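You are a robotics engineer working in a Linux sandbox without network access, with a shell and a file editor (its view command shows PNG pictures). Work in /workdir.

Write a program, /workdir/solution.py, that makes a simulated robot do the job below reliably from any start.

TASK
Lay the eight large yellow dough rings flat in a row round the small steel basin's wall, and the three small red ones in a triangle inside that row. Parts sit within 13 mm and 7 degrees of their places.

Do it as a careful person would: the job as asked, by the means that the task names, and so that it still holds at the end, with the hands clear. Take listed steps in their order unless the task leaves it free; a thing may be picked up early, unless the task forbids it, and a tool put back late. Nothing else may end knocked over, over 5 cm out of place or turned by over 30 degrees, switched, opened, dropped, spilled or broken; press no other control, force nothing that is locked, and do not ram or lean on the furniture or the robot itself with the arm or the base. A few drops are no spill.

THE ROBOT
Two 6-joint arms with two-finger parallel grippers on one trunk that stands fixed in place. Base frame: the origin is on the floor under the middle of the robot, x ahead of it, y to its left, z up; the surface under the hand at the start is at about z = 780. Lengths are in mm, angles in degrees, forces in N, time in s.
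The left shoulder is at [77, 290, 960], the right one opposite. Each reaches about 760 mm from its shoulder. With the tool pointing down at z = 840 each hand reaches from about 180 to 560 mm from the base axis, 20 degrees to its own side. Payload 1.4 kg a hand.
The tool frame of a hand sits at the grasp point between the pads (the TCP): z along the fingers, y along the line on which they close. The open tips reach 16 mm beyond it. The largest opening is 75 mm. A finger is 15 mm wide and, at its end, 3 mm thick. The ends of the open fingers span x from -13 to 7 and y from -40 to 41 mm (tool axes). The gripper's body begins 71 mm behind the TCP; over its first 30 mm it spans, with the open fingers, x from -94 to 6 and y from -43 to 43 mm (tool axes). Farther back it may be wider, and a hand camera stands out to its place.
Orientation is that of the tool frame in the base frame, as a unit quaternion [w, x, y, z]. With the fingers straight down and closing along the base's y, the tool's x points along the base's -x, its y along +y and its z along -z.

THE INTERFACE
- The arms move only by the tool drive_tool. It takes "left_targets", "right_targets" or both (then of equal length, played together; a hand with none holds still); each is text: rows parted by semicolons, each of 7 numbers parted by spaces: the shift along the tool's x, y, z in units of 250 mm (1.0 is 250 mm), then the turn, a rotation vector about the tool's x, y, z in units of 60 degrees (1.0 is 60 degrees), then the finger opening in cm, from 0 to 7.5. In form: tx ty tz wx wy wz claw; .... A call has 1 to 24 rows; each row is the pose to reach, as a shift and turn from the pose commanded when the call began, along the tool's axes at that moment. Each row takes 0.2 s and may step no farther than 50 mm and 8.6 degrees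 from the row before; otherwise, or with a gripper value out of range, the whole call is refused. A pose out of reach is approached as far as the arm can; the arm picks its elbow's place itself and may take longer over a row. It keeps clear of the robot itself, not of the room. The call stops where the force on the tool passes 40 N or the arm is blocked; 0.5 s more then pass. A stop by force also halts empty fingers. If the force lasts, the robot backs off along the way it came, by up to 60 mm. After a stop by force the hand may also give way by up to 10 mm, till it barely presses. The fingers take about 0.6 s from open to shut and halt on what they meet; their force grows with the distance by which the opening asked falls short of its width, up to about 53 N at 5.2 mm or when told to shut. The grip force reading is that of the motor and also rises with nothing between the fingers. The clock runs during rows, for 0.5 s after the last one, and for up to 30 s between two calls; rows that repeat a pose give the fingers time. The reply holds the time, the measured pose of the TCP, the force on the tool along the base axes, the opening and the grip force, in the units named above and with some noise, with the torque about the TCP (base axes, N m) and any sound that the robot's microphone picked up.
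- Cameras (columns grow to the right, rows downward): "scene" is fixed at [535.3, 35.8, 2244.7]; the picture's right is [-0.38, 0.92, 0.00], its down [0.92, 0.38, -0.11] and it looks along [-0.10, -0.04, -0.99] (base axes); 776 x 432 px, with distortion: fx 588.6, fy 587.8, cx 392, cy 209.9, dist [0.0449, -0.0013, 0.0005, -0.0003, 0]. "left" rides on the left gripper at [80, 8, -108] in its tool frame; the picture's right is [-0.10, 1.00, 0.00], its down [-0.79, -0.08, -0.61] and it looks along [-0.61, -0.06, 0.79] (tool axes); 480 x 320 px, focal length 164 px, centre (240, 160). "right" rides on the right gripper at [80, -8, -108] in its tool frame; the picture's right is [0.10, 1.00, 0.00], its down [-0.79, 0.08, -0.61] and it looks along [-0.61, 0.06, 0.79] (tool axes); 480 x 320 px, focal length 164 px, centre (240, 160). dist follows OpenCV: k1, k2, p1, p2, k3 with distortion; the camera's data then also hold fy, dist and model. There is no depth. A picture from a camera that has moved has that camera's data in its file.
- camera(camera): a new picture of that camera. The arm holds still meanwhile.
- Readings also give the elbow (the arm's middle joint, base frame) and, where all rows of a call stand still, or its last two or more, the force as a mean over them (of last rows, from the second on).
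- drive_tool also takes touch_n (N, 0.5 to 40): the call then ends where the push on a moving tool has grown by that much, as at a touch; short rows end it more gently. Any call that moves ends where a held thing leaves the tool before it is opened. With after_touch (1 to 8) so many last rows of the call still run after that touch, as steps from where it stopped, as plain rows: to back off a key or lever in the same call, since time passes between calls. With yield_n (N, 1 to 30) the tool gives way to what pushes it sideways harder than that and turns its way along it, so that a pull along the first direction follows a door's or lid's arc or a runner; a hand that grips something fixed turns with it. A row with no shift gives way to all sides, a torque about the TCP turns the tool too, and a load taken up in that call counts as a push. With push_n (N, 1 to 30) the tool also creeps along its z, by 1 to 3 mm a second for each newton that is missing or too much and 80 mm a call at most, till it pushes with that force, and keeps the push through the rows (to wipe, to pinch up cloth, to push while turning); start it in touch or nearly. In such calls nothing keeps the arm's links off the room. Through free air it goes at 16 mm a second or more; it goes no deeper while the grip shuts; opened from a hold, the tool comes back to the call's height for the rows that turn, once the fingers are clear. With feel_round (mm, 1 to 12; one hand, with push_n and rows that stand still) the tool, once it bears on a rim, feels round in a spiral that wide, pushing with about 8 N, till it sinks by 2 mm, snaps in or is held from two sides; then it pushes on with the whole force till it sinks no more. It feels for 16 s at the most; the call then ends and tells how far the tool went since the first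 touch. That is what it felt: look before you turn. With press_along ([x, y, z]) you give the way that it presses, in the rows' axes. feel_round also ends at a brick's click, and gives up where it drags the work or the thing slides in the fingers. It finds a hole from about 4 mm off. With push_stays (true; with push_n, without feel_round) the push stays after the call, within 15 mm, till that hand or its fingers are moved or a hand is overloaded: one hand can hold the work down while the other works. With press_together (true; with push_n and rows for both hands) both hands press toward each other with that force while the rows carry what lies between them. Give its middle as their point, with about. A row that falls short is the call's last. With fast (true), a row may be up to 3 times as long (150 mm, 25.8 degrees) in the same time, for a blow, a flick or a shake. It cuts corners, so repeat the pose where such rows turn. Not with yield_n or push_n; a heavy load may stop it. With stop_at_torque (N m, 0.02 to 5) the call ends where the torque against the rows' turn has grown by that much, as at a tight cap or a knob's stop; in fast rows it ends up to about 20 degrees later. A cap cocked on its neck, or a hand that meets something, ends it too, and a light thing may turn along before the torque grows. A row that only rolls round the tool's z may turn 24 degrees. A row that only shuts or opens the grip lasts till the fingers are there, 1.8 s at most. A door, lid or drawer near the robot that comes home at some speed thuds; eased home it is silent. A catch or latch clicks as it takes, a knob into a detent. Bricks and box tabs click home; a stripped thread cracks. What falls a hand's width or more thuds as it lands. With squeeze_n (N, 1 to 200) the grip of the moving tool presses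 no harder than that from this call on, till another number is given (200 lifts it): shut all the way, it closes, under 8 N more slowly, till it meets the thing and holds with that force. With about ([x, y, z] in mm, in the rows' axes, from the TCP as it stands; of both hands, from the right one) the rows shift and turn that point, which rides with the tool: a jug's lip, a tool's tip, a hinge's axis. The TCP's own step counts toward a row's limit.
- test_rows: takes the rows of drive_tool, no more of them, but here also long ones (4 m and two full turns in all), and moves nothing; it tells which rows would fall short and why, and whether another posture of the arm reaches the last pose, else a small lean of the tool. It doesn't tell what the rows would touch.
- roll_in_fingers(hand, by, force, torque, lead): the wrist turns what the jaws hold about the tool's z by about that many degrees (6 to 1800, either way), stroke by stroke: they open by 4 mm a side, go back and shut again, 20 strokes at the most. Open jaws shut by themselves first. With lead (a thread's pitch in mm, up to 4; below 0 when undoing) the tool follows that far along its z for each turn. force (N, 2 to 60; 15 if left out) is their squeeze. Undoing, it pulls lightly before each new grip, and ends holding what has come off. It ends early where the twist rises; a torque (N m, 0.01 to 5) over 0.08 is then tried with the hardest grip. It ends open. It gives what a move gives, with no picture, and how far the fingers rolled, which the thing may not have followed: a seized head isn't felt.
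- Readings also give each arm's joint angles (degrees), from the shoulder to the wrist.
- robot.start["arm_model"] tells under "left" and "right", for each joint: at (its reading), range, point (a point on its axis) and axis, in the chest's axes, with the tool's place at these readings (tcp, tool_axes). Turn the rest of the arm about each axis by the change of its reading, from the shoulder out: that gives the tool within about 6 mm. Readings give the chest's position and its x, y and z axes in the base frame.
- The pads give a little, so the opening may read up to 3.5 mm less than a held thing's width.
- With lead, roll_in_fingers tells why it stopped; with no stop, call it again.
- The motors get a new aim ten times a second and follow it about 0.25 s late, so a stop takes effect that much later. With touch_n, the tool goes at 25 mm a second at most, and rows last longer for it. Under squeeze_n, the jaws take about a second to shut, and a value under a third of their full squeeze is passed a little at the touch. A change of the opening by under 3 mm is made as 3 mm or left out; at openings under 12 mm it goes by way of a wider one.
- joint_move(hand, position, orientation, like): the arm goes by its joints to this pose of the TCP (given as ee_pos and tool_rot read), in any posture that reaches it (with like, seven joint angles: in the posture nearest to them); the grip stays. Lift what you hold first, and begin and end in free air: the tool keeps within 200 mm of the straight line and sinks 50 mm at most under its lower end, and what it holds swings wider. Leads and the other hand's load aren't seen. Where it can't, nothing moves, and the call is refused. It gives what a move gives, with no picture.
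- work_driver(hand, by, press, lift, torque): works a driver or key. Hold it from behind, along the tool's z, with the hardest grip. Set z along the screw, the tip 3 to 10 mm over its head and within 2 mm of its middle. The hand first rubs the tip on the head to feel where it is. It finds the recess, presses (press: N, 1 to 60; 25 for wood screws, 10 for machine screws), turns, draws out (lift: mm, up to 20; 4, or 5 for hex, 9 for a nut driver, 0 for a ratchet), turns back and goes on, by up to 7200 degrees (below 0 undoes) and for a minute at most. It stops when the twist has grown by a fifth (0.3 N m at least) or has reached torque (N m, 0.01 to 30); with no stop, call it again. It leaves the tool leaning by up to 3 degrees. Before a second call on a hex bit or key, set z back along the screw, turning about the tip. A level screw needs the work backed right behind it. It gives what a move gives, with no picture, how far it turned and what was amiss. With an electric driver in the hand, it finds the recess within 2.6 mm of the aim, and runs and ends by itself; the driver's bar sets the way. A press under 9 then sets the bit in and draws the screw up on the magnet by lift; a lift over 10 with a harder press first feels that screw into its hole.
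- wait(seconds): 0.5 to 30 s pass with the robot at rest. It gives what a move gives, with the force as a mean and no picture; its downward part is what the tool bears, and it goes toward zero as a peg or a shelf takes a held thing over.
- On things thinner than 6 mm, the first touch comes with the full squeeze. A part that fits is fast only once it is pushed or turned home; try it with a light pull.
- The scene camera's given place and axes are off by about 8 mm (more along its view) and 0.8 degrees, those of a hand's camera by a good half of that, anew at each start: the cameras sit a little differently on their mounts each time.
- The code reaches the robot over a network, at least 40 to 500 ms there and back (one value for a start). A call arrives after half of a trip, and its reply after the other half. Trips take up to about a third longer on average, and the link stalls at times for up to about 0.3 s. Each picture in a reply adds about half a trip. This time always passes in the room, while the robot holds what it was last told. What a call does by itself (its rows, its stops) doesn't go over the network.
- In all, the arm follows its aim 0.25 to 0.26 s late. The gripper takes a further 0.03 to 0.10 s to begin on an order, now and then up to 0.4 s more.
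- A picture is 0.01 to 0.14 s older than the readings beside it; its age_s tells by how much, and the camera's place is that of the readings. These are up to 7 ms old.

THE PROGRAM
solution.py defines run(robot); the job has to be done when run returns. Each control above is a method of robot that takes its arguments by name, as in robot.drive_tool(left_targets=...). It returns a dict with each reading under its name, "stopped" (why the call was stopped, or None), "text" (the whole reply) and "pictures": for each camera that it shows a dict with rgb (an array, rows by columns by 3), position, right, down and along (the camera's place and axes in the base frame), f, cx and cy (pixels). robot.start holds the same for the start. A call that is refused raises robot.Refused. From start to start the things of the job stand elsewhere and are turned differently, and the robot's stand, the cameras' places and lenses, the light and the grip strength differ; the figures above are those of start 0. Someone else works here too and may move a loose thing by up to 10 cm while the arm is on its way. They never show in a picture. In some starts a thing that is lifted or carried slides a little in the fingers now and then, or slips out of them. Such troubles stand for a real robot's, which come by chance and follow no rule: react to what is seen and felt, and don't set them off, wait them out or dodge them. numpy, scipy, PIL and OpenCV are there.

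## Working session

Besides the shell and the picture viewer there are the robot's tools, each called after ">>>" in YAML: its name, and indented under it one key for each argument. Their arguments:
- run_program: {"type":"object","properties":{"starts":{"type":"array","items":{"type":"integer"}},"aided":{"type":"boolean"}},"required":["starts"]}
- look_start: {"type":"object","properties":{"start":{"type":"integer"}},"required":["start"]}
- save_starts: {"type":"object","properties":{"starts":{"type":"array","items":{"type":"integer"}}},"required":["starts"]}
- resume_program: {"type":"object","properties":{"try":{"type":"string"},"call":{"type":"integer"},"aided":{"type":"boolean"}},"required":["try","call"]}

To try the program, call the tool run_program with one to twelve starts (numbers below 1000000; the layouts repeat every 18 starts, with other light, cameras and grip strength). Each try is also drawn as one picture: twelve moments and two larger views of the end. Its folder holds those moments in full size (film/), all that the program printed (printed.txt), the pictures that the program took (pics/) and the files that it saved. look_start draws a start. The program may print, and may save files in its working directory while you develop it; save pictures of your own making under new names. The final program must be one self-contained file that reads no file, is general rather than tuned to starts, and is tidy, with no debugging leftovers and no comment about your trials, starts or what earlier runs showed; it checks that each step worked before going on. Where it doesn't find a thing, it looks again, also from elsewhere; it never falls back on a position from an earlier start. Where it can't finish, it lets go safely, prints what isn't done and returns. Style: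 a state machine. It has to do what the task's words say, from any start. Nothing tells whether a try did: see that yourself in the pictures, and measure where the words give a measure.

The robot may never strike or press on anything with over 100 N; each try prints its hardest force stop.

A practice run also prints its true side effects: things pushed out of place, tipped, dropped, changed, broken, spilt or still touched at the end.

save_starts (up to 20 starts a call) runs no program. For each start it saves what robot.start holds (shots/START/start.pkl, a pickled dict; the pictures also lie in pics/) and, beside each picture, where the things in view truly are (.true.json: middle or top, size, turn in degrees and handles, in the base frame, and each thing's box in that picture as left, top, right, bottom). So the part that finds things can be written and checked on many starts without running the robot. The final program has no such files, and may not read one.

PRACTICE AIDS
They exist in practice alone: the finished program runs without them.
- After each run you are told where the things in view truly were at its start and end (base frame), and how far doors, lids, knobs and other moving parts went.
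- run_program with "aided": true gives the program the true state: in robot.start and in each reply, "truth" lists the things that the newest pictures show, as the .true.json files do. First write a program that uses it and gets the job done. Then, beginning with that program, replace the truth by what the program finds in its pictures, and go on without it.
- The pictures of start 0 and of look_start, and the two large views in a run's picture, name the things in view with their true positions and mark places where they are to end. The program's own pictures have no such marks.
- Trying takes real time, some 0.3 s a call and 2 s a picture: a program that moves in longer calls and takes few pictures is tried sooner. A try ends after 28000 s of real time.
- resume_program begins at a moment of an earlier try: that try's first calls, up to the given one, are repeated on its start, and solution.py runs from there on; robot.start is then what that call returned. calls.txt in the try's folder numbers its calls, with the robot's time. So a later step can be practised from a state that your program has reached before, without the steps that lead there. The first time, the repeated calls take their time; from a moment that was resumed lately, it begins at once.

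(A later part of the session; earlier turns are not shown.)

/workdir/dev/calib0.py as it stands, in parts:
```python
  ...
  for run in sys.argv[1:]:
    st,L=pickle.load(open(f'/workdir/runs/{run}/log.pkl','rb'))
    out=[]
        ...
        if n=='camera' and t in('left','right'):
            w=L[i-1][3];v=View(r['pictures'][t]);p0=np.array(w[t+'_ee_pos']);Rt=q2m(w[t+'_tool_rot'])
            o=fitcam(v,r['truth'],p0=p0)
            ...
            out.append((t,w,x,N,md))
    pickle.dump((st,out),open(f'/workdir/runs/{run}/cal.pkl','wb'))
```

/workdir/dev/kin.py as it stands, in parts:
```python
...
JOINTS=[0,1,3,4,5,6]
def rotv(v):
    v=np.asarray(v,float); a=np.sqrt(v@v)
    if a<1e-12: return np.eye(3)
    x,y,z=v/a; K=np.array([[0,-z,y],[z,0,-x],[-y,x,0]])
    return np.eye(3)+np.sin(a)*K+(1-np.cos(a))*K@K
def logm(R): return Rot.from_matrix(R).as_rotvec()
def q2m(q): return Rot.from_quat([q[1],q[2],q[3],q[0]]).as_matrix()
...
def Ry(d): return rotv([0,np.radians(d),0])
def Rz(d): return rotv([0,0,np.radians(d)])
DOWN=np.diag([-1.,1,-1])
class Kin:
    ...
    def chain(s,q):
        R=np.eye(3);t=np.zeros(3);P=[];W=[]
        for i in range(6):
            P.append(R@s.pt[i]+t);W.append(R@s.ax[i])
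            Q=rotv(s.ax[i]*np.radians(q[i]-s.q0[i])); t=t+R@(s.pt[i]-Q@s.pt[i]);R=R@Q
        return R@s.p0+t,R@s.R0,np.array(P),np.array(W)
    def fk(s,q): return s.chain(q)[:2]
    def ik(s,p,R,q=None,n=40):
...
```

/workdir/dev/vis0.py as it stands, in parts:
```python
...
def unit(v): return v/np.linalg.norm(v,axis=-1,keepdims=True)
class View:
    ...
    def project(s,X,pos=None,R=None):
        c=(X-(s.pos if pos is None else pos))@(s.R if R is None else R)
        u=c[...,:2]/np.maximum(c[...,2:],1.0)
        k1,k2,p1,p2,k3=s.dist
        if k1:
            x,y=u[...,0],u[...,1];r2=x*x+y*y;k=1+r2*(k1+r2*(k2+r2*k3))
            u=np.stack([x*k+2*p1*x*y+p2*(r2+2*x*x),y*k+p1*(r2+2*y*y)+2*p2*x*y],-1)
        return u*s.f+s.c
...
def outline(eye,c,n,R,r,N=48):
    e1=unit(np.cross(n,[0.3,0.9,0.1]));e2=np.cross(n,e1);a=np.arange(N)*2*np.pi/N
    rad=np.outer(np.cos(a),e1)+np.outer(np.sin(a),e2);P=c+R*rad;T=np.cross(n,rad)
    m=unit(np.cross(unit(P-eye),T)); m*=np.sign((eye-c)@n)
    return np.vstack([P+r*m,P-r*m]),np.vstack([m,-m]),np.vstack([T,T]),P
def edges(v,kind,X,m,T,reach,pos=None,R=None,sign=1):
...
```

```bash
cd /workdir/dev; cat > calib1.py <<'E'
from vis0 import *
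import sys
np.set_printoptions(precision=2,suppress=True,linewidth=160)
# global bundle: per picture pose free (optional) + shared intrinsics + ring shape + ring offsets
run=sys.argv[1]
st,L=pickle.load(open(f'/workdir/runs/{run}/log.pkl','rb'))
K=Kin(st,'left')
F=[]
for i,(n,t,k,r) in enumerate(L):
    if n=='camera' and t=='left':
        w=L[i-1][3];v=View(r['pictures'][t]);F.append((v,np.array(w['left_ee_pos']),q2m(w['left_tool_rot']),np.array(w['left_joint angles'])[JOINTS]))
rings=np.array([t['centre'] for t in r['truth'] if 'yellow dough ring' in t['name']]+[[0,0,0]])[:-1] if 0 else np.array([t['centre'] for t in st['truth'] if 'yellow dough ring' in t['name']],float)
mounts=np.array([R.T@(v.pos-p) for v,p,R,q in F]);print('mount given',mounts.mean(0),mounts.std(0))
Rm=Rot.from_matrix([R.T@v.R for v,p,R,q in F]);print(np.degrees((Rm*Rm.mean().inv()).as_rotvec()).std(0)); Rm=Rm.mean().as_matrix();pm=mounts.mean(0);print(Rm.round(4).tolist())
def pose(x,j):
    v,p,R,q=F[j]
    p0,R0=K.fk(q);p1,R1=K.fk(q+x[:6]+x[36+6*j:42+6*j])
    p=p+p1-p0;R=R1@R0.T@R
    return p+R@(pm+x[6:9]),R@rotv(np.radians(x[9:12]))@Rm
def setup(x,j):
    v=F[j][0];v.f=np.array([164+x[12]]*2);v.c=np.array([239.5+x[13],159.5+x[14]]);v.dist=np.array([x[15]/100+1e-9,0,0,0,0]);return v
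x=np.zeros(36+6*len(F))
if '9' in run:
    _,out=pickle.load(open(f'/workdir/runs/{run}/cal.pkl','rb'))
    idx=[0,1,2,3,11,12,13,14,17,18,19,20,21]
    def r0(y):
        x[:12]=y;o=[]
        for j in idx:
            v,p,R,q=F[j];xx=out[j][2];Q=rotv(np.radians(xx[3:6]));a,b=pose(x,j)
            o+=[a-(p+Q@(v.pos-p)+xx[:3]),100*logm(b@(Q@v.R).T)]
        return np.r_[np.concatenate(o),y/3]
    x[:12]=least_squares(r0,np.zeros(12),loss='soft_l1').x
up=np.array([0,0,1.])
from scipy.sparse import lil_matrix
for reach in (6,4,3,2,2):
    D=[]
    for j in range(len(F)):
        v=setup(x,j);pos,R=pose(x,j);d=[]
        for k,c in enumerate(rings):
            if (c-pos)@R[:,2]<40 or unit(pos-c)[2]<0.5: continue
            c2=c+np.r_[x[20+2*k:22+2*k],0]
            X,m,T,P=outline(pos,c2,up,22+x[16],5+x[17],32)
            e,nr,ok=edges(v,'yellow',X,m,T,reach,pos,R); ok&=(e[:,1]<135)|(abs(e[:,0]-240)>90)
            P=np.vstack([P,P]);rad=unit(P-c2)
            d.append((np.full(ok.sum(),k),rad[ok],m[ok],e[ok],nr[ok]))
        D.append([np.concatenate(a) for a in zip(*d)] if d else None)
    def res(x):
        o=[]
        for j,d in enumerate(D):
            if d is None: continue
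            k,rad,m,e,nr=d;v=setup(x,j)
            X=rings[k]+np.c_[x[20:36].reshape(-1,2),np.zeros(8)][k]+rad*(22+x[16])+m*(5+x[17])
            o.append(((v.project(X,*pose(x,j))-e)*nr).sum(1)+x[18])
        return np.r_[np.concatenate(o),x[:12]/10,x[20:36]/0.6,x[36:]/0.5]
    n=len(res(x));S=lil_matrix((n,len(x)),dtype=int);a=0
    for j,d in enumerate(D):
        if d is None: continue
        S[a:a+len(d[0]),:36]=1;S[a:a+len(d[0]),36+6*j:42+6*j]=1;a+=len(d[0])
    for i in list(range(12))+list(range(20,len(x))): S[a,i]=1;a+=1
    o=least_squares(res,x,loss='cauchy',f_scale=0.2*reach,jac_sparsity=S,max_nfev=12,tr_options={'atol':1e-8,'btol':1e-8});x=o.x
    print(reach,n,np.median(abs(o.fun)),'q',x[:6],'mount',x[6:12],'f,cx,cy,k',x[12:16],'R,r,bias',x[16:19])
for j,f in enumerate(F): 
    if D[j] is not None: print(f[3].round(0),x[36+6*j:42+6*j],len(D[j][0]))
pickle.dump(x,open(f'/workdir/runs/{run}/bundle.pkl','wb'))
E
time python3 calib1.py 004_start5 & python3 calib1.py 004_start9 > /tmp/o9; wait; cat /tmp/o9
```

```text
mount given [  79.63    8.38 -107.06] [0.48 0.34 0.18]
[0.06 0.06 0.05]
[[-0.0972, -0.7864, -0.61], [0.9953, -0.0764, -0.06], [0.0006, -0.6129, 0.7901]]
6 6148 0.934976173175971 q [-0.18  0.08  0.01  0.02  0.09  0.6 ] mount [ 0.14  0.03  0.   -0.14  0.26 -0.58] f,cx,cy,k [-0.08 -0.07  0.02 -0.1 ] R,r,bias [-0.21  0.02  0.11]
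4 6858 0.7339458965134561 q [-0.05 -0.08  0.23 -0.12  0.28  0.95] mount [ 0.27  0.01  0.01 -0.17  0.26 -0.65] f,cx,cy,k [-0.13 -0.04  0.09 -0.19] R,r,bias [-0.26 -0.02  0.27]
3 6915 0.6667263978276775 q [-0.03 -0.13  0.28 -0.19  0.32  1.02] mount [ 0.36 -0.01  0.03 -0.18  0.26 -0.65] f,cx,cy,k [-0.17 -0.04  0.1  -0.22] R,r,bias [-0.25 -0.12  0.47]
2 6841 0.6138049095025117 q [-0.01 -0.15  0.32 -0.23  0.33  1.06] mount [ 0.38 -0.02  0.04 -0.19  0.24 -0.64] f,cx,cy,k [-0.18 -0.03  0.1  -0.23] R,r,bias [-0.24 -0.15  0.56]
2 6835 0.5925978286715083 q [-0.01 -0.16  0.33 -0.22  0.34  1.08] mount [ 0.4  -0.03  0.05 -0.2   0.22 -0.64] f,cx,cy,k [-0.19 -0.03  0.1  -0.23] R,r,bias [-0.23 -0.24  0.64]
[ 8. 25. 81. 76. 90.  1.] [-0.11 -0.03 -0.04 -0.02  0.07  0.03] 297
[ 8. 26. 88. 65. 90.  1.] [-0.14 -0.02 -0.01  0.01  0.1   0.03] 295
[ 8. 30. 95. 55. 90.  1.] [-0.11 -0.05  0.04  0.05  0.07  0.05] 286
[ 8. 33. 90. 55. 90.  1.] [ 0.   -0.01 -0.03 -0.08 -0.01  0.04] 307
[ 8. 38. 83. 58. 90.  0.] [ 0.14  0.06 -0.02 -0.08 -0.09  0.08] 325
[ 8. 37. 88. 57. 90.  0.] [0.04 0.09 0.09 0.01 0.01 0.04] 289
[ 8. 33. 95. 55. 90.  0.] [-0.07 -0.01  0.06  0.05  0.08  0.02] 254
[ 5. 32. 96. 55. 90.  0.] [ 0.11  0.01  0.06  0.02 -0.04 -0.01] 250
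[ 2. 32. 96. 54. 90.  0.] [ 0.07  0.    0.08  0.05 -0.06 -0.  ] 238
[ 5. 32. 96. 54. 90.  0.] [-0.08  0.01  0.04  0.03  0.06  0.03] 241
[ 8. 32. 96. 54. 90.  0.] [-0.01 -0.03  0.05  0.03  0.05  0.01] 240
[ 8. 29. 89. 63. 90.  0.] [-0.01 -0.03 -0.08 -0.1   0.01  0.02] 300
[ 13.  28.  96.  58.  90. -39.] [-0.24 -0.04  0.01  0.04  0.13  0.02] 203
[ 15.  22. 105.  55.  90. -82.] [-0.37 -0.08 -0.12 -0.1   0.23  0.02] 206
[ 9. 28. 94. 56. 90. -1.] [ 0.13 -0.07 -0.07 -0.05 -0.05 -0.02] 292
[ 4. 28. 96. 56. 90. 40.] [ 0.19 -0.05 -0.08 -0.06 -0.17  0.04] 229
[  1.  22. 105.  55.  90.  82.] [ 0.23 -0.06 -0.1  -0.08 -0.15 -0.01] 169
[ 6. 27. 96. 38. 90.  1.] [-0.11 -0.06  0.07  0.07  0.04 -0.02] 367
[ 6. 27. 96. 28. 90.  1.] [ 0.16 -0.02  0.1   0.08 -0.14  0.12] 224
[ 12.  24. 108.  20.  92. -83.] [-0.18  0.    0.02  0.03  0.1   0.04] 205
[ -0.  24. 108.  20.  88.  84.] [ 0.22  0.09  0.04 -0.04 -0.11  0.11] 228
[30. 45. 60. 53. 89.  1.] [ 0.21  0.08  0.06  0.01 -0.12  0.05] 64
[32. 45. 60. 38. 89.  1.] [0. 0. 0. 0. 0. 0.] 0
[27. 41. 79. 27. 88. 85.] [ 0.16  0.16  0.09 -0.   -0.09  0.09] 124
[ 37.  41.  79.  27.  92. -85.] [-0.1   0.04  0.08  0.06  0.05  0.02] 42
[27. 27. 97. 57. 91. -1.] [-0.02 -0.15 -0.16 -0.06  0.14 -0.02] 265
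[ -0.   8. 120.  53.  90.  -0.] [-0.08  0.01 -0.03 -0.04  0.06  0.03] 64
[-17.  29.  90.  60.  90.  -0.] [-0.15  0.01 -0.06 -0.1   0.12 -0.03] 343
[ 9. 30. 95. 55. 90. -0.] [ 0.14 -0.04 -0.    0.03 -0.06 -0.  ] 286
mount given [  79.23    8.12 -106.97] [0.48 0.34 0.2 ]
[0.08 0.06 0.05]
[[-0.0986, -0.7878, -0.608], [0.9951, -0.0784, -0.0597], [-0.0006, -0.6109, 0.7917]]
6 3846 0.6671326614882105 q [-0.31 -4.53  6.5  -6.52 -1.62  2.65] mount [ 5.95 -1.34 -5.92  0.86 -0.38  1.07] f,cx,cy,k [-0.01  0.01  0.05 -0.09] R,r,bias [-0.2   0.    0.08]
4 3950 0.5547009403320784 q [-0.23 -4.5   6.5  -6.61 -1.57  2.67] mount [ 5.98 -1.32 -5.93  0.83 -0.37  1.03] f,cx,cy,k [-0.   -0.01  0.04 -0.15] R,r,bias [-0.36 -0.02  0.11]
3 3898 0.4943163804140507 q [-0.27 -4.44  6.44 -6.57 -1.61  2.66] mount [ 5.99 -1.32 -5.93  0.84 -0.39  1.07] f,cx,cy,k [-0.03 -0.    0.02 -0.15] R,r,bias [-0.52 -0.08  0.16]
2 3849 0.457626282103598 q [-0.27 -4.47  6.45 -6.55 -1.64  2.66] mount [ 5.99 -1.32 -5.94  0.84 -0.38  1.08] f,cx,cy,k [-0.03 -0.    0.01 -0.16] R,r,bias [-0.54 -0.1   0.18]
2 3867 0.45153686713917063 q [-0.28 -4.47  6.45 -6.55 -1.66  2.64] mount [ 5.98 -1.32 -5.93  0.82 -0.38  1.1 ] f,cx,cy,k [-0.03 -0.    0.01 -0.18] R,r,bias [-0.58 -0.14  0.21]
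[ 9. 25. 81. 76. 90. -1.] [ 0.05  0.01  0.07  0.08 -0.05  0.  ] 107
[ 9. 26. 88. 65. 90. -1.] [ 0.07 -0.06 -0.01  0.03 -0.07 -0.01] 99
[ 9. 30. 95. 55. 90. -1.] [ 0.09 -0.06 -0.01  0.02 -0.06 -0.02] 111
[ 8. 33. 90. 55. 90. -0.] [ 0.07  0.05  0.04  0.   -0.04 -0.  ] 121
[ 8. 38. 83. 58. 90. -0.] [ 0.02  0.13  0.17  0.09 -0.02  0.01] 149
[ 8. 37. 88. 57. 90. -0.] [ 0.02  0.11  0.11  0.05 -0.04  0.02] 55
[ 8. 32. 95. 55. 90. -0.] [-0.1   0.01  0.05  0.04  0.05  0.02] 46
[ 5. 32. 96. 54. 90. -0.] [ 0.01  0.01  0.01  0.   -0.01  0.  ] 23
[ 2. 32. 96. 54. 90. -0.] [-0.04  0.01 -0.01 -0.01  0.03  0.01] 27
[ 5. 32. 96. 54. 90. -0.] [-0.15 -0.02  0.02  0.03  0.09  0.02] 19
[ 8. 32. 96. 54. 90. -0.] [-0.11 -0.01  0.04  0.04  0.07  0.02] 44
[ 8. 28. 90. 63. 90. -0.] [-0.13 -0.09 -0.04  0.02  0.04  0.03] 97
[ 13.  28.  96.  58.  90. -40.] [-0.05 -0.06 -0.01  0.01 -0.    0.05] 136
[ 15.  22. 104.  55.  90. -82.] [-0.04 -0.18 -0.18 -0.11 -0.03  0.07] 242
[ 9. 28. 94. 57. 90. -1.] [ 0.06 -0.06 -0.04 -0.   -0.07 -0.01] 101
[ 4. 28. 96. 56. 90. 40.] [-0.02 -0.09 -0.07  0.01 -0.06  0.01] 254
[  1.  22. 104.  55.  90.  82.] [ 0.03 -0.15 -0.28 -0.17 -0.08  0.03] 248
[ 6. 27. 96. 38. 90.  1.] [-0.28 -0.08  0.    0.05  0.18 -0.03] 245
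[ 6. 27. 96. 28. 90.  1.] [-0.09 -0.08  0.01  0.1   0.15 -0.17] 336
[ 13.  24. 108.  21.  92. -84.] [-0.14 -0.05 -0.14 -0.11  0.07 -0.08] 148
[ -0.  24. 108.  20.  88.  83.] [-0.2  -0.07 -0.13 -0.07  0.1  -0.12] 201
[30. 46. 60. 53. 89.  1.] [ 0.02  0.05  0.05  0.03 -0.01  0.  ] 15
[32. 45. 61. 38. 89.  1.] [ 0.01  0.03  0.03  0.02 -0.01  0.01] 6
[27. 41. 79. 28. 88. 85.] [ 0.44  0.31  0.24  0.06 -0.23  0.07] 259
[ 37.  41.  79.  27.  92. -85.] [ 0.26  0.11  0.13  0.08 -0.11  0.06] 101
[27. 26. 96. 56. 91. -1.] [ 0.43  0.07 -0.1  -0.14 -0.34 -0.08] 160
[  0.   8. 119.  54.  91.   1.] [0. 0. 0. 0. 0. 0.] 0
[-16.  30.  90.  60.  91.   1.] [-0.49  0.04 -0.16 -0.21  0.34  0.1 ] 205
[ 9. 30. 95. 55. 90. -0.] [ 0.07 -0.03 -0.03 -0.01 -0.06 -0.01] 110
real	0m27.109s
user	0m26.498s
sys	0m0.347s
```

```bash
cd /workdir/dev; python3 - <<'E'
s=open('calib1.py').read()
a=s.index("    n=len(res(x));S=");b=s.index("for j,f in enumerate(F)")
s=s[:a]+'''    for it in range(3):
        r0=res(x);n=len(r0);J=np.zeros((n,len(x)));nd=sum(len(d[0]) for d in D if d is not None)
        for i in range(36):
            y=x.copy();y[i]+=1e-3;J[:,i]=(res(y)-r0)/1e-3
        for i in range(6):
            y=x.copy();y[36+i::6]+=1e-3;dr=(res(y)-r0)/1e-3;a=0
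            for j,d in enumerate(D):
                if d is not None: J[a:a+len(d[0]),36+6*j+i]=dr[a:a+len(d[0])];a+=len(d[0])
                J[nd+28+6*j+i,36+6*j+i]=2
        w=np.ones(n);w[:nd]=1/(1+(r0[:nd]/(0.2*reach))**2)
        x=x-np.linalg.solve(J.T@(J*w[:,None])+1e-3*np.eye(len(x)),J.T@(w*r0))
    print(reach,n,np.median(abs(res(x))),'q',x[:6],'mount',x[6:12],'f,cx,cy,k',x[12:16],'R,r,bias',x[16:19])
'''+s[b:]
open('calib1.py','w').write(s)
E
export OMP_NUM_THREADS=1 OPENBLAS_NUM_THREADS=1; python3 calib1.py 004_start5 > /tmp/o5 & python3 calib1.py 004_start9 > /tmp/o9; wait; sed -n '7,$p' /tmp/o5; sed -n '7,$p' /tmp/o9
```

```text
2 5818 0.4715351313967905 q [ 0.23 -0.4   0.89 -1.12  0.78  1.11] mount [ 2.49 -0.32  0.5   0.19  0.17 -0.75] f,cx,cy,k [-0.96 -1.21 -0.5  -0.62] R,r,bias [-0.19 -2.05  1.97]
2 5363 0.40111502116225584 q [ 0.28 -0.55  1.13 -1.35  0.81  1.34] mount [ 2.83 -0.09 -0.45  0.15  0.27 -0.52] f,cx,cy,k [-0.71 -1.7  -0.76 -0.42] R,r,bias [-0.19 -1.92  1.34]
[ 8. 25. 81. 76. 90.  1.] [ 0.01  0.01  0.09  0.   -0.12  0.35] 192
[ 8. 26. 88. 65. 90.  1.] [-0.38  0.04  0.09  0.01 -0.31 -0.11] 188
[ 8. 30. 95. 55. 90.  1.] [-0.05 -0.06  0.01  0.06  0.11  0.03] 210
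[ 8. 33. 90. 55. 90.  1.] [-0.01 -0.07 -0.02 -0.12  0.02 -0.06] 256
[ 8. 38. 83. 58. 90.  0.] [ 0.11 -0.03  0.03 -0.18 -0.04  0.02] 257
[ 8. 37. 88. 57. 90.  0.] [-0.05  0.    0.14 -0.09 -0.08 -0.1 ] 231
[ 8. 33. 95. 55. 90.  0.] [-0.09 -0.03  0.06  0.02  0.09 -0.04] 198
[ 5. 32. 96. 55. 90.  0.] [ 0.06  0.09 -0.05  0.03 -0.07 -0.21] 203
[ 2. 32. 96. 54. 90.  0.] [ 0.04 -0.03  0.11 -0.04 -0.06 -0.07] 196
[ 5. 32. 96. 54. 90.  0.] [-0.11  0.12 -0.08  0.03  0.08 -0.04] 189
[ 8. 32. 96. 54. 90.  0.] [0.01 0.01 0.01 0.03 0.11 0.05] 198
[ 8. 29. 89. 63. 90.  0.] [ 0.05  0.12 -0.12 -0.17  0.04  0.11] 197
[ 13.  28.  96.  58.  90. -39.] [-0.11  0.2  -0.02 -0.03  0.03  0.34] 158
[ 15.  22. 105.  55.  90. -82.] [-0.04 -0.05 -0.03  0.1   0.18  0.11] 165
[ 9. 28. 94. 56. 90. -1.] [ 0.33 -0.12 -0.04 -0.02  0.09 -0.05] 218
[ 4. 28. 96. 56. 90. 40.] [ 0.09  0.07  0.   -0.18 -0.09 -0.05] 206
[  1.  22. 105.  55.  90.  82.] [ 0.1   0.17 -0.08 -0.21  0.08 -0.  ] 145
[ 6. 27. 96. 38. 90.  1.] [-0.14 -0.11 -0.08  0.27  0.06  0.  ] 294
[ 6. 27. 96. 28. 90.  1.] [ 0.14 -0.15 -0.02  0.26  0.02  0.08] 188
[ 12.  24. 108.  20.  92. -83.] [-0.17 -0.06  0.01  0.03  0.02  0.21] 159
[ -0.  24. 108.  20.  88.  84.] [ 0.04 -0.19 -0.04  0.12  0.04 -0.11] 179
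[30. 45. 60. 53. 89.  1.] [ 0.11  0.31  0.04 -0.15 -0.09 -0.02] 59
[32. 45. 60. 38. 89.  1.] [0. 0. 0. 0. 0. 0.] 0
[27. 41. 79. 27. 88. 85.] [ 0.3  -0.35 -0.04  0.23 -0.22  0.04] 94
[ 37.  41.  79.  27.  92. -85.] [-0.03  0.33  0.23  0.06 -0.15 -0.11] 22
[27. 27. 97. 57. 91. -1.] [ 0.09 -0.09 -0.06 -0.12  0.23 -0.02] 203
[ -0.   8. 120.  53.  90.  -0.] [-0.07  0.01 -0.06 -0.03  0.06  0.05] 50
[-17.  29.  90.  60.  90.  -0.] [-0.29 -0.04 -0.15  0.11  0.07 -0.12] 275
[ 9. 30. 95. 55. 90. -0.] [ 0.06 -0.1   0.05 -0.04 -0.1  -0.29] 231
2 4027 0.3849433115768536 q [-0.45 -3.21  5.02 -5.44 -2.22  2.55] mount [ 5.1  -1.54 -3.    0.25  0.21  1.14] f,cx,cy,k [-3.27  0.56 -3.6  -0.57] R,r,bias [-0.52 -0.9   0.93]
2 4020 0.3834975070779462 q [-0.45 -3.16  4.97 -5.39 -2.23  2.52] mount [ 5.04 -1.49 -2.85  0.25  0.24  1.1 ] f,cx,cy,k [-3.39  0.66 -3.8  -0.6 ] R,r,bias [-0.51 -0.94  0.96]
[ 9. 25. 81. 76. 90. -1.] [ 0.12 -0.04  0.08  0.13 -0.04 -0.03] 105
[ 9. 26. 88. 65. 90. -1.] [ 0.13  0.06 -0.02 -0.05  0.03  0.01] 99
[ 9. 30. 95. 55. 90. -1.] [ 0.06 -0.04 -0.03  0.   -0.03 -0.  ] 48
[ 8. 33. 90. 55. 90. -0.] [ 0.09  0.08  0.01 -0.03  0.06  0.02] 121
[ 8. 38. 83. 58. 90. -0.] [ 0.    0.18  0.11 -0.    0.01 -0.  ] 148
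[ 8. 37. 88. 57. 90. -0.] [0.05 0.   0.13 0.13 0.02 0.05] 55
[ 8. 32. 95. 55. 90. -0.] [-0.14 -0.04  0.05  0.09  0.06  0.03] 46
[ 5. 32. 96. 54. 90. -0.] [-0.04 -0.04  0.02  0.03  0.03  0.02] 23
[ 2. 32. 96. 54. 90. -0.] [-0.07  0.06  0.02  0.01  0.06  0.02] 28
[ 5. 32. 96. 54. 90. -0.] [-0.24  0.01  0.01 -0.01  0.18  0.04] 18
[ 8. 32. 96. 54. 90. -0.] [-0.15 -0.08  0.07  0.09  0.09  0.05] 44
[ 8. 28. 90. 63. 90. -0.] [-0.18 -0.   -0.04 -0.06  0.08  0.07] 97
[ 13.  28.  96.  58.  90. -40.] [-0.16 -0.15 -0.04 -0.08 -0.23  0.41] 135
[ 15.  22. 104.  55.  90. -82.] [-0.07 -0.17 -0.18  0.01  0.04  0.14] 238
[ 9. 28. 94. 57. 90. -1.] [ 0.05  0.05 -0.07 -0.08 -0.   -0.04] 101
[ 4. 28. 96. 56. 90. 40.] [-0.18 -0.23  0.02 -0.06 -0.03 -0.08] 245
[  1.  22. 104.  55.  90.  82.] [-0.16 -0.21 -0.28 -0.2   0.03 -0.12] 246
[ 6. 27. 96. 38. 90.  1.] [-0.24 -0.12 -0.01 -0.07  0.22 -0.04] 244
[ 6. 27. 96. 28. 90.  1.] [-0.03 -0.29 -0.08  0.18  0.25 -0.14] 334
[ 13.  24. 108.  21.  92. -84.] [-0.22 -0.11 -0.06 -0.   -0.04 -0.27] 158
[ -0.  24. 108.  20.  88.  83.] [-0.17  0.08 -0.37 -0.25  0.3  -0.57] 197
[30. 46. 60. 53. 89.  1.] [ 0.73 -0.07  0.55  0.51 -0.26  0.31] 234
[32. 45. 61. 38. 89.  1.] [ 0.39  0.08  0.35  0.35 -0.16  0.13] 63
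[27. 41. 79. 28. 88. 85.] [ 0.39  0.28  0.15 -0.08 -0.39 -0.18] 263
[ 37.  41.  79.  27.  92. -85.] [ 0.39  0.5   0.03 -0.13 -0.2   0.39] 113
[27. 26. 96. 56. 91. -1.] [ 0.32  0.19 -0.21 -0.23 -0.48 -0.  ] 164
[  0.   8. 119.  54.  91.   1.] [0. 0. 0. 0. 0. 0.] 0
[-16.  30.  90.  60.  91.   1.] [-0.74  0.06 -0.18 -0.23  0.44 -0.19] 203
[ 9. 30. 95. 55. 90. -0.] [ 0.07 -0.03 -0.03 -0.01 -0.03 -0.01] 48
```

```bash
cd /workdir/dev; cat > /tmp/b.py <<'E'
import sys; sys.path.insert(0,'/workdir/dev')
from vis0 import *
rows=[]
for run,js in (('004_start5',[4,17,19]),('004_start9',[4,17,19])):
  st,L=pickle.load(open(f'/workdir/runs/{run}/log.pkl','rb'))
  P=[r for n,t,k,r in L if n=='camera' and t=='left']
  row=[]
  for j in js:
    v=View(P[j]['pictures']['left']);print(v.s0)
    rings=np.array([t['centre'] for t in st['truth'] if 'yellow dough ring' in t['name']],float)
    u=v.project(rings);d=np.linalg.norm(rings-v.pos,axis=1)+1000*((u[:,1]<40)|(abs(u[:,0]-240)>190));k=np.argmin(d);c=rings[k]
    x=np.r_[c,0,0,0]
    for reach in (12,9,6,4,3,2,2):
        n=unit(np.r_[x[3:5],1]);X,m,T,_=outline(v.pos,x[:3],n,22,5);e,nr,ok=edges(v,'yellow',X,m,T,reach)
        f=lambda x:(((v.project(outline(v.pos,x[:3],unit(np.r_[x[3:5],1]),22,5)[0])-e)*nr).sum(1)+x[5])[ok]
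        o=least_squares(f,x,loss='cauchy',f_scale=reach*.2);x=o.x
    print(x.round(2),c,np.median(abs(o.fun)),ok.sum())
    u0=np.int32(v.project(x[:3]))-42;u0=np.maximum(u0,0)
    im=cv2.resize(v.pic['rgb'][u0[1]:u0[1]+84,u0[0]:u0[0]+84],None,fx=6,fy=6,interpolation=cv2.INTER_CUBIC)
    for p in e[ok]: cv2.circle(im,tuple(np.int32((p-u0+.5)*6)),2,(0,0,255),-1)
    for p in v.project(X): cv2.circle(im,tuple(np.int32((p-u0+.5)*6)),1,(255,0,0),-1)
    row.append(im)
  rows.append(np.hstack(row))
cv2.imwrite('/tmp/m0.png',np.vstack(rows)[...,::-1])
E
python3 /tmp/b.py
```

```text
0.4736657440662384
[ 3.9575e+02  2.9812e+02  7.9917e+02 -5.9000e-01 -4.5000e-01 -4.0000e-02] [394. 299. 797.] 0.40131471347556097 95
0.4749663472175598
[ 4.9163e+02  2.9927e+02  7.9386e+02 -2.0000e-02  1.0000e-02  8.1000e-01] [485. 302. 797.] 0.16748734103906476 96
0.47924190759658813
[ 4.8588e+02  2.9877e+02  7.9642e+02  9.0000e-02 -1.1000e-01 -1.6000e-01] [485. 302. 797.] 0.37701739611940144 93
0.43829619884490967
[ 4.7374e+02  2.4076e+02  7.7924e+02  4.0000e-02 -4.0000e-02  3.7000e-01] [464. 231. 797.] 0.3461414161863521 90
0.44483745098114014
[ 4.6769e+02  2.4288e+02  7.8526e+02 -3.2900e+00  1.3300e+00  2.5000e-01] [464. 231. 797.] 0.35368808678593505 85
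0.43836840987205505
[ 5.6194e+02  3.1319e+02  7.8532e+02  4.0000e-02 -8.0000e-02  6.8000e-01] [553. 315. 797.] 0.3158215059616559 96
```

View /tmp/m0.png

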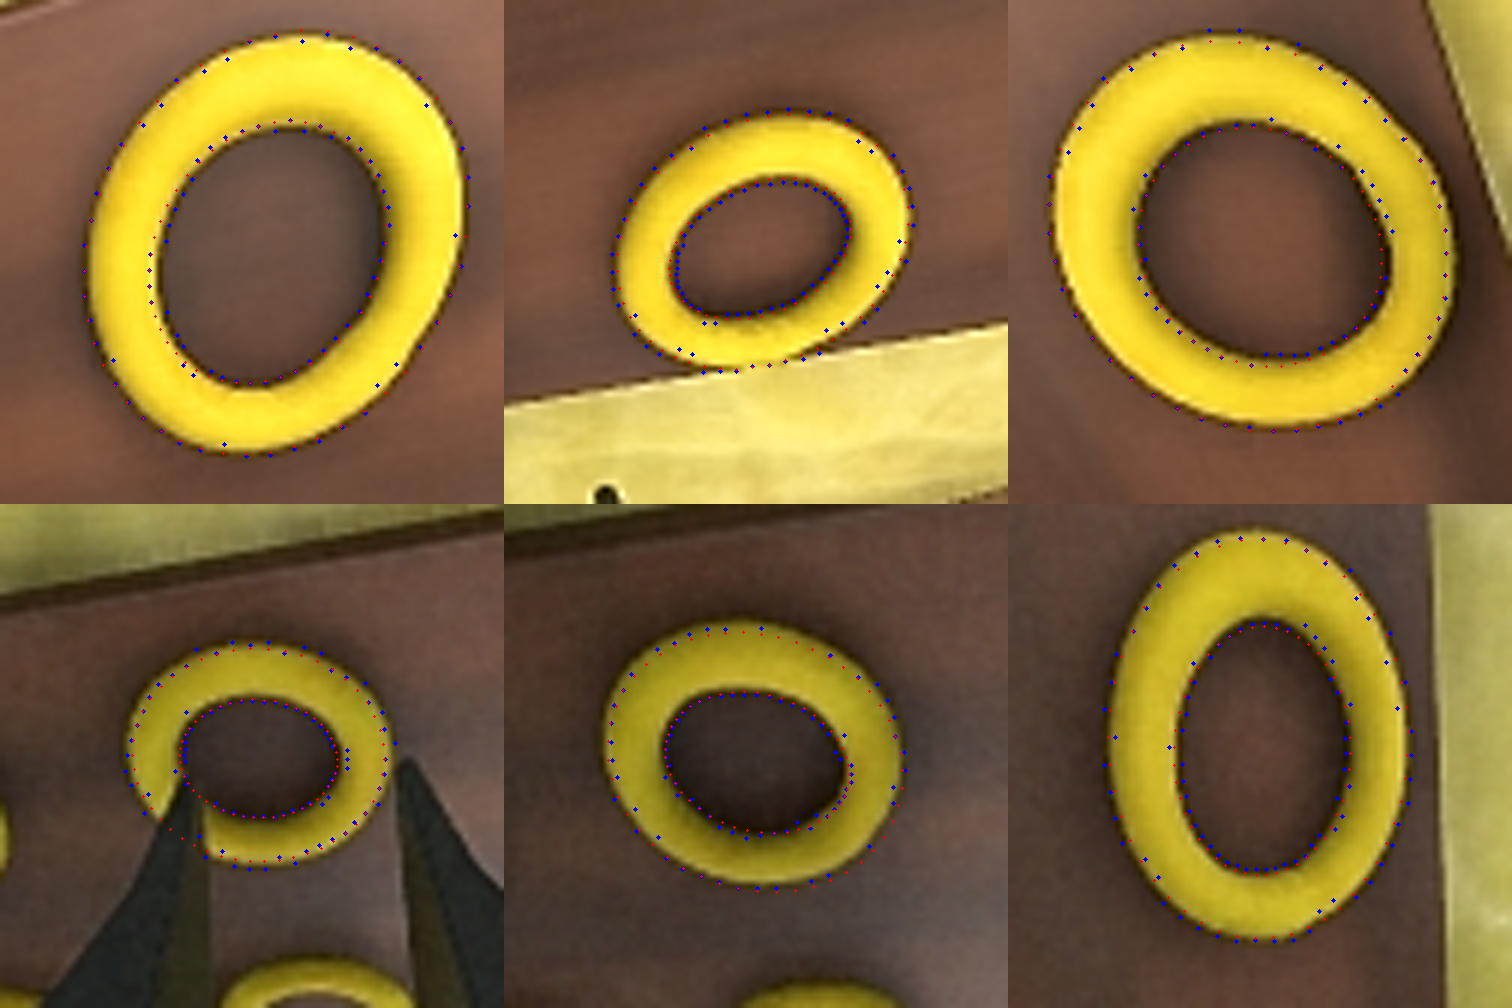

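```bash
cd /workdir/dev; cat > /tmp/b.py <<'E'
import sys; sys.path.insert(0,'/workdir/dev')
from vis0 import *
np.set_printoptions(precision=2,suppress=True,linewidth=160)
for run in ('004_start5','004_start9'):
  st,L=pickle.load(open(f'/workdir/runs/{run}/log.pkl','rb'))
  _,cal=pickle.load(open(f'/workdir/runs/{run}/cal.pkl','rb'))
  P=[r for n,t,k,r in L if n=='camera' and t=='left']
  rings=np.array([t['centre'] for t in st['truth'] if 'yellow dough ring' in t['name']],float)
  for name in ['lin','sat8','sat40','sat100','hue','g']:
    out=[]
    for j in [1,2,4,12,13,17,18,19]:
        v=View(P[j]['pictures']['left']);r,g,b=v.im.transpose(2,0,1)
        xx=cal[j][2];p0=np.array(cal[j][1]['left_ee_pos']);Q=rotv(np.radians(xx[3:6]));v.pos=p0+Q@(v.pos-p0)+xx[:3];v.R=Q@v.R
        if name[:3]=='sat': v.feat['yellow']=150*((g-b)-v.s0*g)/(g+float(name[3:]))
        if name=='hue': v.feat['yellow']=150*((g-b)-(r-g))/(g+8)
        if name=='g': v.feat['yellow']=g-b
        u=v.project(rings);d=np.linalg.norm(rings-v.pos,axis=1)+1000*((u[:,1]<40)|(abs(u[:,0]-240)>190)|(u[:,1]>125))
        for k in np.where(d<260)[0]:
            c=rings[k];x=np.r_[c,0,0,0]
            for reach in (4,3,2,2):
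                n=unit(np.r_[x[3:5],1]);X,m,T,_=outline(v.pos,x[:3],n,22,5);e,nr,ok=edges(v,'yellow',X,m,T,reach)
                f=lambda x:(((v.project(outline(v.pos,x[:3],unit(np.r_[x[3:5],1]),22,5)[0])-e)*nr).sum(1)+x[5])[ok]
                o=least_squares(f,x,loss='cauchy',f_scale=reach*.2);x=o.x
            out.append([np.median(abs(o.fun)),ok.sum(),(np.linalg.norm(x[:3]-v.pos)/d[k]-1)*100,np.degrees(np.hypot(*x[3:5])),x[5]])
    out=np.array(out);print(run,name,len(out),'res,n,depth%,tilt,bias',np.median(out,0),out.std(0))
E
python3 /tmp/b.py
```

```text
004_start5 lin 20 res,n,depth%,tilt,bias [ 0.34 95.    0.9   2.42  0.48] [0.09 2.75 1.27 6.32 0.51]
004_start5 sat8 20 res,n,depth%,tilt,bias [ 0.18 96.    0.96  2.36  1.28] [0.06 1.3  1.06 1.11 0.08]
004_start5 sat40 20 res,n,depth%,tilt,bias [ 0.19 96.    0.84  2.36  1.21] [0.06 1.35 1.09 1.06 0.07]
004_start5 sat100 20 res,n,depth%,tilt,bias [ 0.2  96.    0.78  2.41  1.13] [0.05 1.38 1.09 1.13 0.07]
004_start5 hue 20 res,n,depth%,tilt,bias [ 0.19 96.    0.84  2.27  0.91] [0.04 2.69 1.17 1.2  0.07]
004_start5 g 20 res,n,depth%,tilt,bias [ 0.17 96.    0.65  2.38 -0.39] [0.04 0.44 1.06 0.95 0.07]
004_start9 lin 12 res,n,depth%,tilt,bias [ 0.28 96.    2.27  1.9   0.14] [0.06 0.86 1.36 1.   0.33]
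004_start9 sat8 12 res,n,depth%,tilt,bias [ 0.19 94.5   1.64  2.56  1.31] [0.07 6.51 1.96 0.83 0.17]
004_start9 sat40 12 res,n,depth%,tilt,bias [ 0.19 94.5   1.43  2.62  1.22] [0.07 5.92 1.8  0.84 0.17]
004_start9 sat100 12 res,n,depth%,tilt,bias [ 0.19 95.    1.31  2.32  1.11] [0.06 5.25 1.41 0.7  0.17]
004_start9 hue 12 res,n,depth%,tilt,bias [ 0.19 95.5   1.52  2.23  1.06] [0.07 4.49 1.32 0.65 0.16]
004_start9 g 12 res,n,depth%,tilt,bias [ 0.17 96.    0.68  2.09 -0.35] [0.05 0.95 0.97 0.35 0.08]
```

```bash
cd /workdir/dev; cat > arm0.py <<'E'
class Arm:
    def __init__(s,robot,side,log):
        s.robot=robot;s.side=side;s.K=Kin(robot.start,side);s.log=log
        s.read(robot.start);s.cmd=s.q.copy();s.grip=75.
        d=np.array([0.3,1.5,0.95,1.15,1.0,0.8]);b=np.array([0,-.25,-.15,0,0,0])
        s.lag={1:b+d,-1:b-d};s.dir=np.zeros(6)
    def read(s,r):
        s.r=r;s.p=np.array(r[s.side+'_ee_pos']);s.Rm=q2m(r[s.side+'_tool_rot'])
        s.q=np.array(r[s.side+'_joint angles'])[JOINTS];s.width=r[s.side+'_gripper_width']
        pp,_,P,W=s.K.chain(s.q);J=np.cross(W,pp-P).T*np.pi/180
        s.q=s.q+J.T@np.linalg.solve(J@J.T+16*np.eye(3),s.p-pp)
    def call(s,name,tag=None,**k):
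        r=getattr(s.robot,name)(**k);s.log.append((name,tag,k,r))
        if r['stopped']: print(name,r['stopped'])
        if s.side+'_ee_pos' in r: s.read(r)
        return r
    def send(s,Q,grip=None,**k):
        if grip is not None: s.grip=grip
        for i in range(0,len(Q),24):
            p0,R0=s.K.fk(s.cmd);rows=[]
            for q in Q[i:i+24]:
                p,R=s.K.fk(q);rows.append(' '.join('%.6f'%v for v in np.r_[R0.T@(p-p0)/250,logm(R0.T@R)*3/np.pi,s.grip/10]))
            r=s.call('drive_tool',q,**{s.side+'_targets':';'.join(rows)},**k);s.cmd=np.array(q)
        return r
    def ori(s,p,tilt,roll):
        az=np.degrees(np.arctan2(p[1]-s.K.pt[0][1],p[0]-s.K.pt[0][0]))
        return Rz(az)@Ry(-tilt)@DOWN@Rz(roll)
    def move(s,p,R,step=30,hold=2,grip=None,dead=0.08,**k):
        p=np.array(p,float);p0,R0=s.K.fk(s.q);w=logm(R@R0.T)
        n=int(max(1,np.ceil(np.linalg.norm(p-p0)/step),np.ceil(np.degrees(np.linalg.norm(w))/6)))
        path=[s.q]
        for i in range(1,n+1):
            q,e=s.K.ik(p0+(p-p0)*i/n,rotv(w*i/n)@R0,path[-1]);path.append(q)
        if e>1: print('ik fail',p,e);return
        Q=[];ref=s.q.copy();c=s.cmd.copy();dr=np.zeros(6);q0=s.q.copy()
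        for q in path[1:]:
            go=abs(q-ref)>dead;dr=np.where(go,np.sign(q-ref),dr)
            lag=np.where(dr>0,s.lag[1],s.lag[-1])
            if not Q:
                pre=np.where(go,s.q+lag,c);Q.append(pre)
            c=np.where(go,q+lag,c);ref=np.where(go,q,ref);Q.append(c)
        R_=[];last=s.cmd
        for c in Q:
            a,A=s.K.fk(last);b,B=s.K.fk(c);m=int(max(1,np.ceil(np.linalg.norm(a-b)/46),np.ceil(np.degrees(np.linalg.norm(logm(A.T@B)))/8)))
            R_+=[last+(c-last)*(i+1)/m for i in range(m)];last=c
        s.send(R_+[c]*hold,grip,**k)
        for j in range(6):
            if dr[j]:
                got=s.cmd[j]-s.q[j];old=s.lag[dr[j]][j]
                s.lag[dr[j]][j]=old+np.clip(got-old,-.6,.6)*(0.7 if abs(s.q[j]-q0[j])>0.05 else 1)
        s.qdes=path[-1];s.dr=dr
        return s.p-p
E
cat > exp2.py <<'E'
def run(robot):
    np.set_printoptions(precision=2,suppress=True,linewidth=160)
    log=[];L=Arm(robot,'left',log);Rr=Arm(robot,'right',log)
    f=open('out.txt','w')
    def mv(a,p,R,**k):
        q0=a.q.copy();e=a.move(p,R,**k)
        if e is not None: print(np.round(p),'err',e,'want',a.qdes-q0,'miss',a.q-a.qdes,file=f)
    Rr.move([250,-450,1000],Rr.ori([250,-450],0,0))
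    for base,t,ro in (([420,250,850],0,0),([560,80,870],15,90)):
        base=np.array(base,float);R=L.ori(base,t,ro)
        L.move(base+[0,0,40],R,grip=26)
        for d in ([0,0,40],[0,0,10],[0,0,10],[0,0,10],[2,0,10],[2,0,10],[2,2,10],[2,2,10],[0,0,0],[0,0,0],[0,0,0],[-3,0,0],[-3,0,0],[-3,-2,0],[-3,-2,0],[-3,-2,2],[-3,-2,2],[0,0,15],[0,0,0]):
            mv(L,base+d,R)
        p=L.p.copy();L.call('wait',seconds=2);print('creep',L.p-p,file=f)
    r=robot.test_rows(left_targets=';'.join('%f %f %f 0 0 0 2'%tuple(R.T@(np.array([500,-220,0])/546.*k/250)) for k in range(10,130,10)));print(r['text'],file=f)
    for k in range(10,130,10): print(k,L.K.ik(base+np.array([500,-220,0])/546.*k,R,L.q),file=f)
    p=np.array([330.,90,1010]); RL=L.ori(p,55,0)
    L.move(p,RL,grip=75)
    pr=p+RL@np.array([45,0,130.])
    Rr.move(pr+[0,-100,30],Rr.ori(pr,10,0))
    for ro,g in ((0,20),(-45,20),(-90,20),(-90,0),(-115,20),(0,0),(45,20),(90,20)):
        mv(Rr,pr,Rr.ori(pr,10,ro),grip=g,hold=5)
        L.call('camera','look',camera='left')
    pickle.dump((robot.start,log),open('log.pkl','wb'))
E
cat kin.py arm0.py exp2.py > ../solution.py
```

```text
(no output)
```

>>> run_program:
  starts: [12]

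```text
start 12: the program ran to its end; ended at 108 s after 62 calls; force stops 0; side effects: none; picture: runs/005_start12/film.png
truly, at the start (base frame, mm): small steel basin middle [577.0, -163.0, 799.0], turned -91.0 degrees; large yellow dough ring middle [468.0, 343.0, 797.0], turned -69.0 degrees; large yellow dough ring middle [473.0, 224.0, 797.0], turned -136.0 degrees; large yellow dough ring middle [486.0, 142.0, 797.0], turned 99.0 degrees; large yellow dough ring middle [458.0, 38.0, 797.0], turned -157.0 degrees; large yellow dough ring middle [594.0, 313.0, 797.0], turned -155.0 degrees; large yellow dough ring middle [563.0, 222.0, 797.0], turned -165.0 degrees; large yellow dough ring middle [581.0, 130.0, 797.0], turned 119.0 degrees; large yellow dough ring middle [549.0, 26.0, 797.0], turned 62.0 degrees; small red dough ring middle [468.0, -379.0, 797.0], turned 4.0 degrees; small red dough ring middle [522.0, -527.0, 797.0], turned 15.0 degrees; small red dough ring middle [549.0, -396.0, 797.0], turned -6.0 degrees; bottle cap middle [560.0, 592.0, 1028.0], turned -90.0 degrees; green water bottle middle [560.0, 592.0, 907.0], turned -90.0 degrees; narrow pastry board middle [512.0, -460.0, 786.0], turned -87.0 degrees; wide pastry board middle [517.0, 179.0, 786.0], turned -90.0 degrees
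truly, at the end (base frame, mm): small steel basin middle [577.0, -163.0, 799.0], turned -91.0 degrees; large yellow dough ring middle [468.0, 343.0, 797.0], turned -69.0 degrees; large yellow dough ring middle [473.0, 224.0, 797.0], turned -136.0 degrees; large yellow dough ring middle [486.0, 142.0, 797.0], turned 99.0 degrees; large yellow dough ring middle [458.0, 38.0, 797.0], turned -157.0 degrees; large yellow dough ring middle [594.0, 313.0, 797.0], turned -155.0 degrees; large yellow dough ring middle [563.0, 222.0, 797.0], turned -165.0 degrees; large yellow dough ring middle [581.0, 130.0, 797.0], turned 119.0 degrees; large yellow dough ring middle [549.0, 26.0, 797.0], turned 62.0 degrees; small red dough ring middle [468.0, -379.0, 797.0], turned 4.0 degrees; small red dough ring middle [522.0, -527.0, 797.0], turned 15.0 degrees; small red dough ring middle [549.0, -396.0, 797.0], turned -6.0 degrees; wide pastry board middle [517.0, 179.0, 786.0], turned -90.0 degrees
truly, parts that move: hanging ring turns from -1 (shut) to 100 (open) degrees: -0.4 at the start, -0.4 to -0.4 on the way, -0.4 at the end
```

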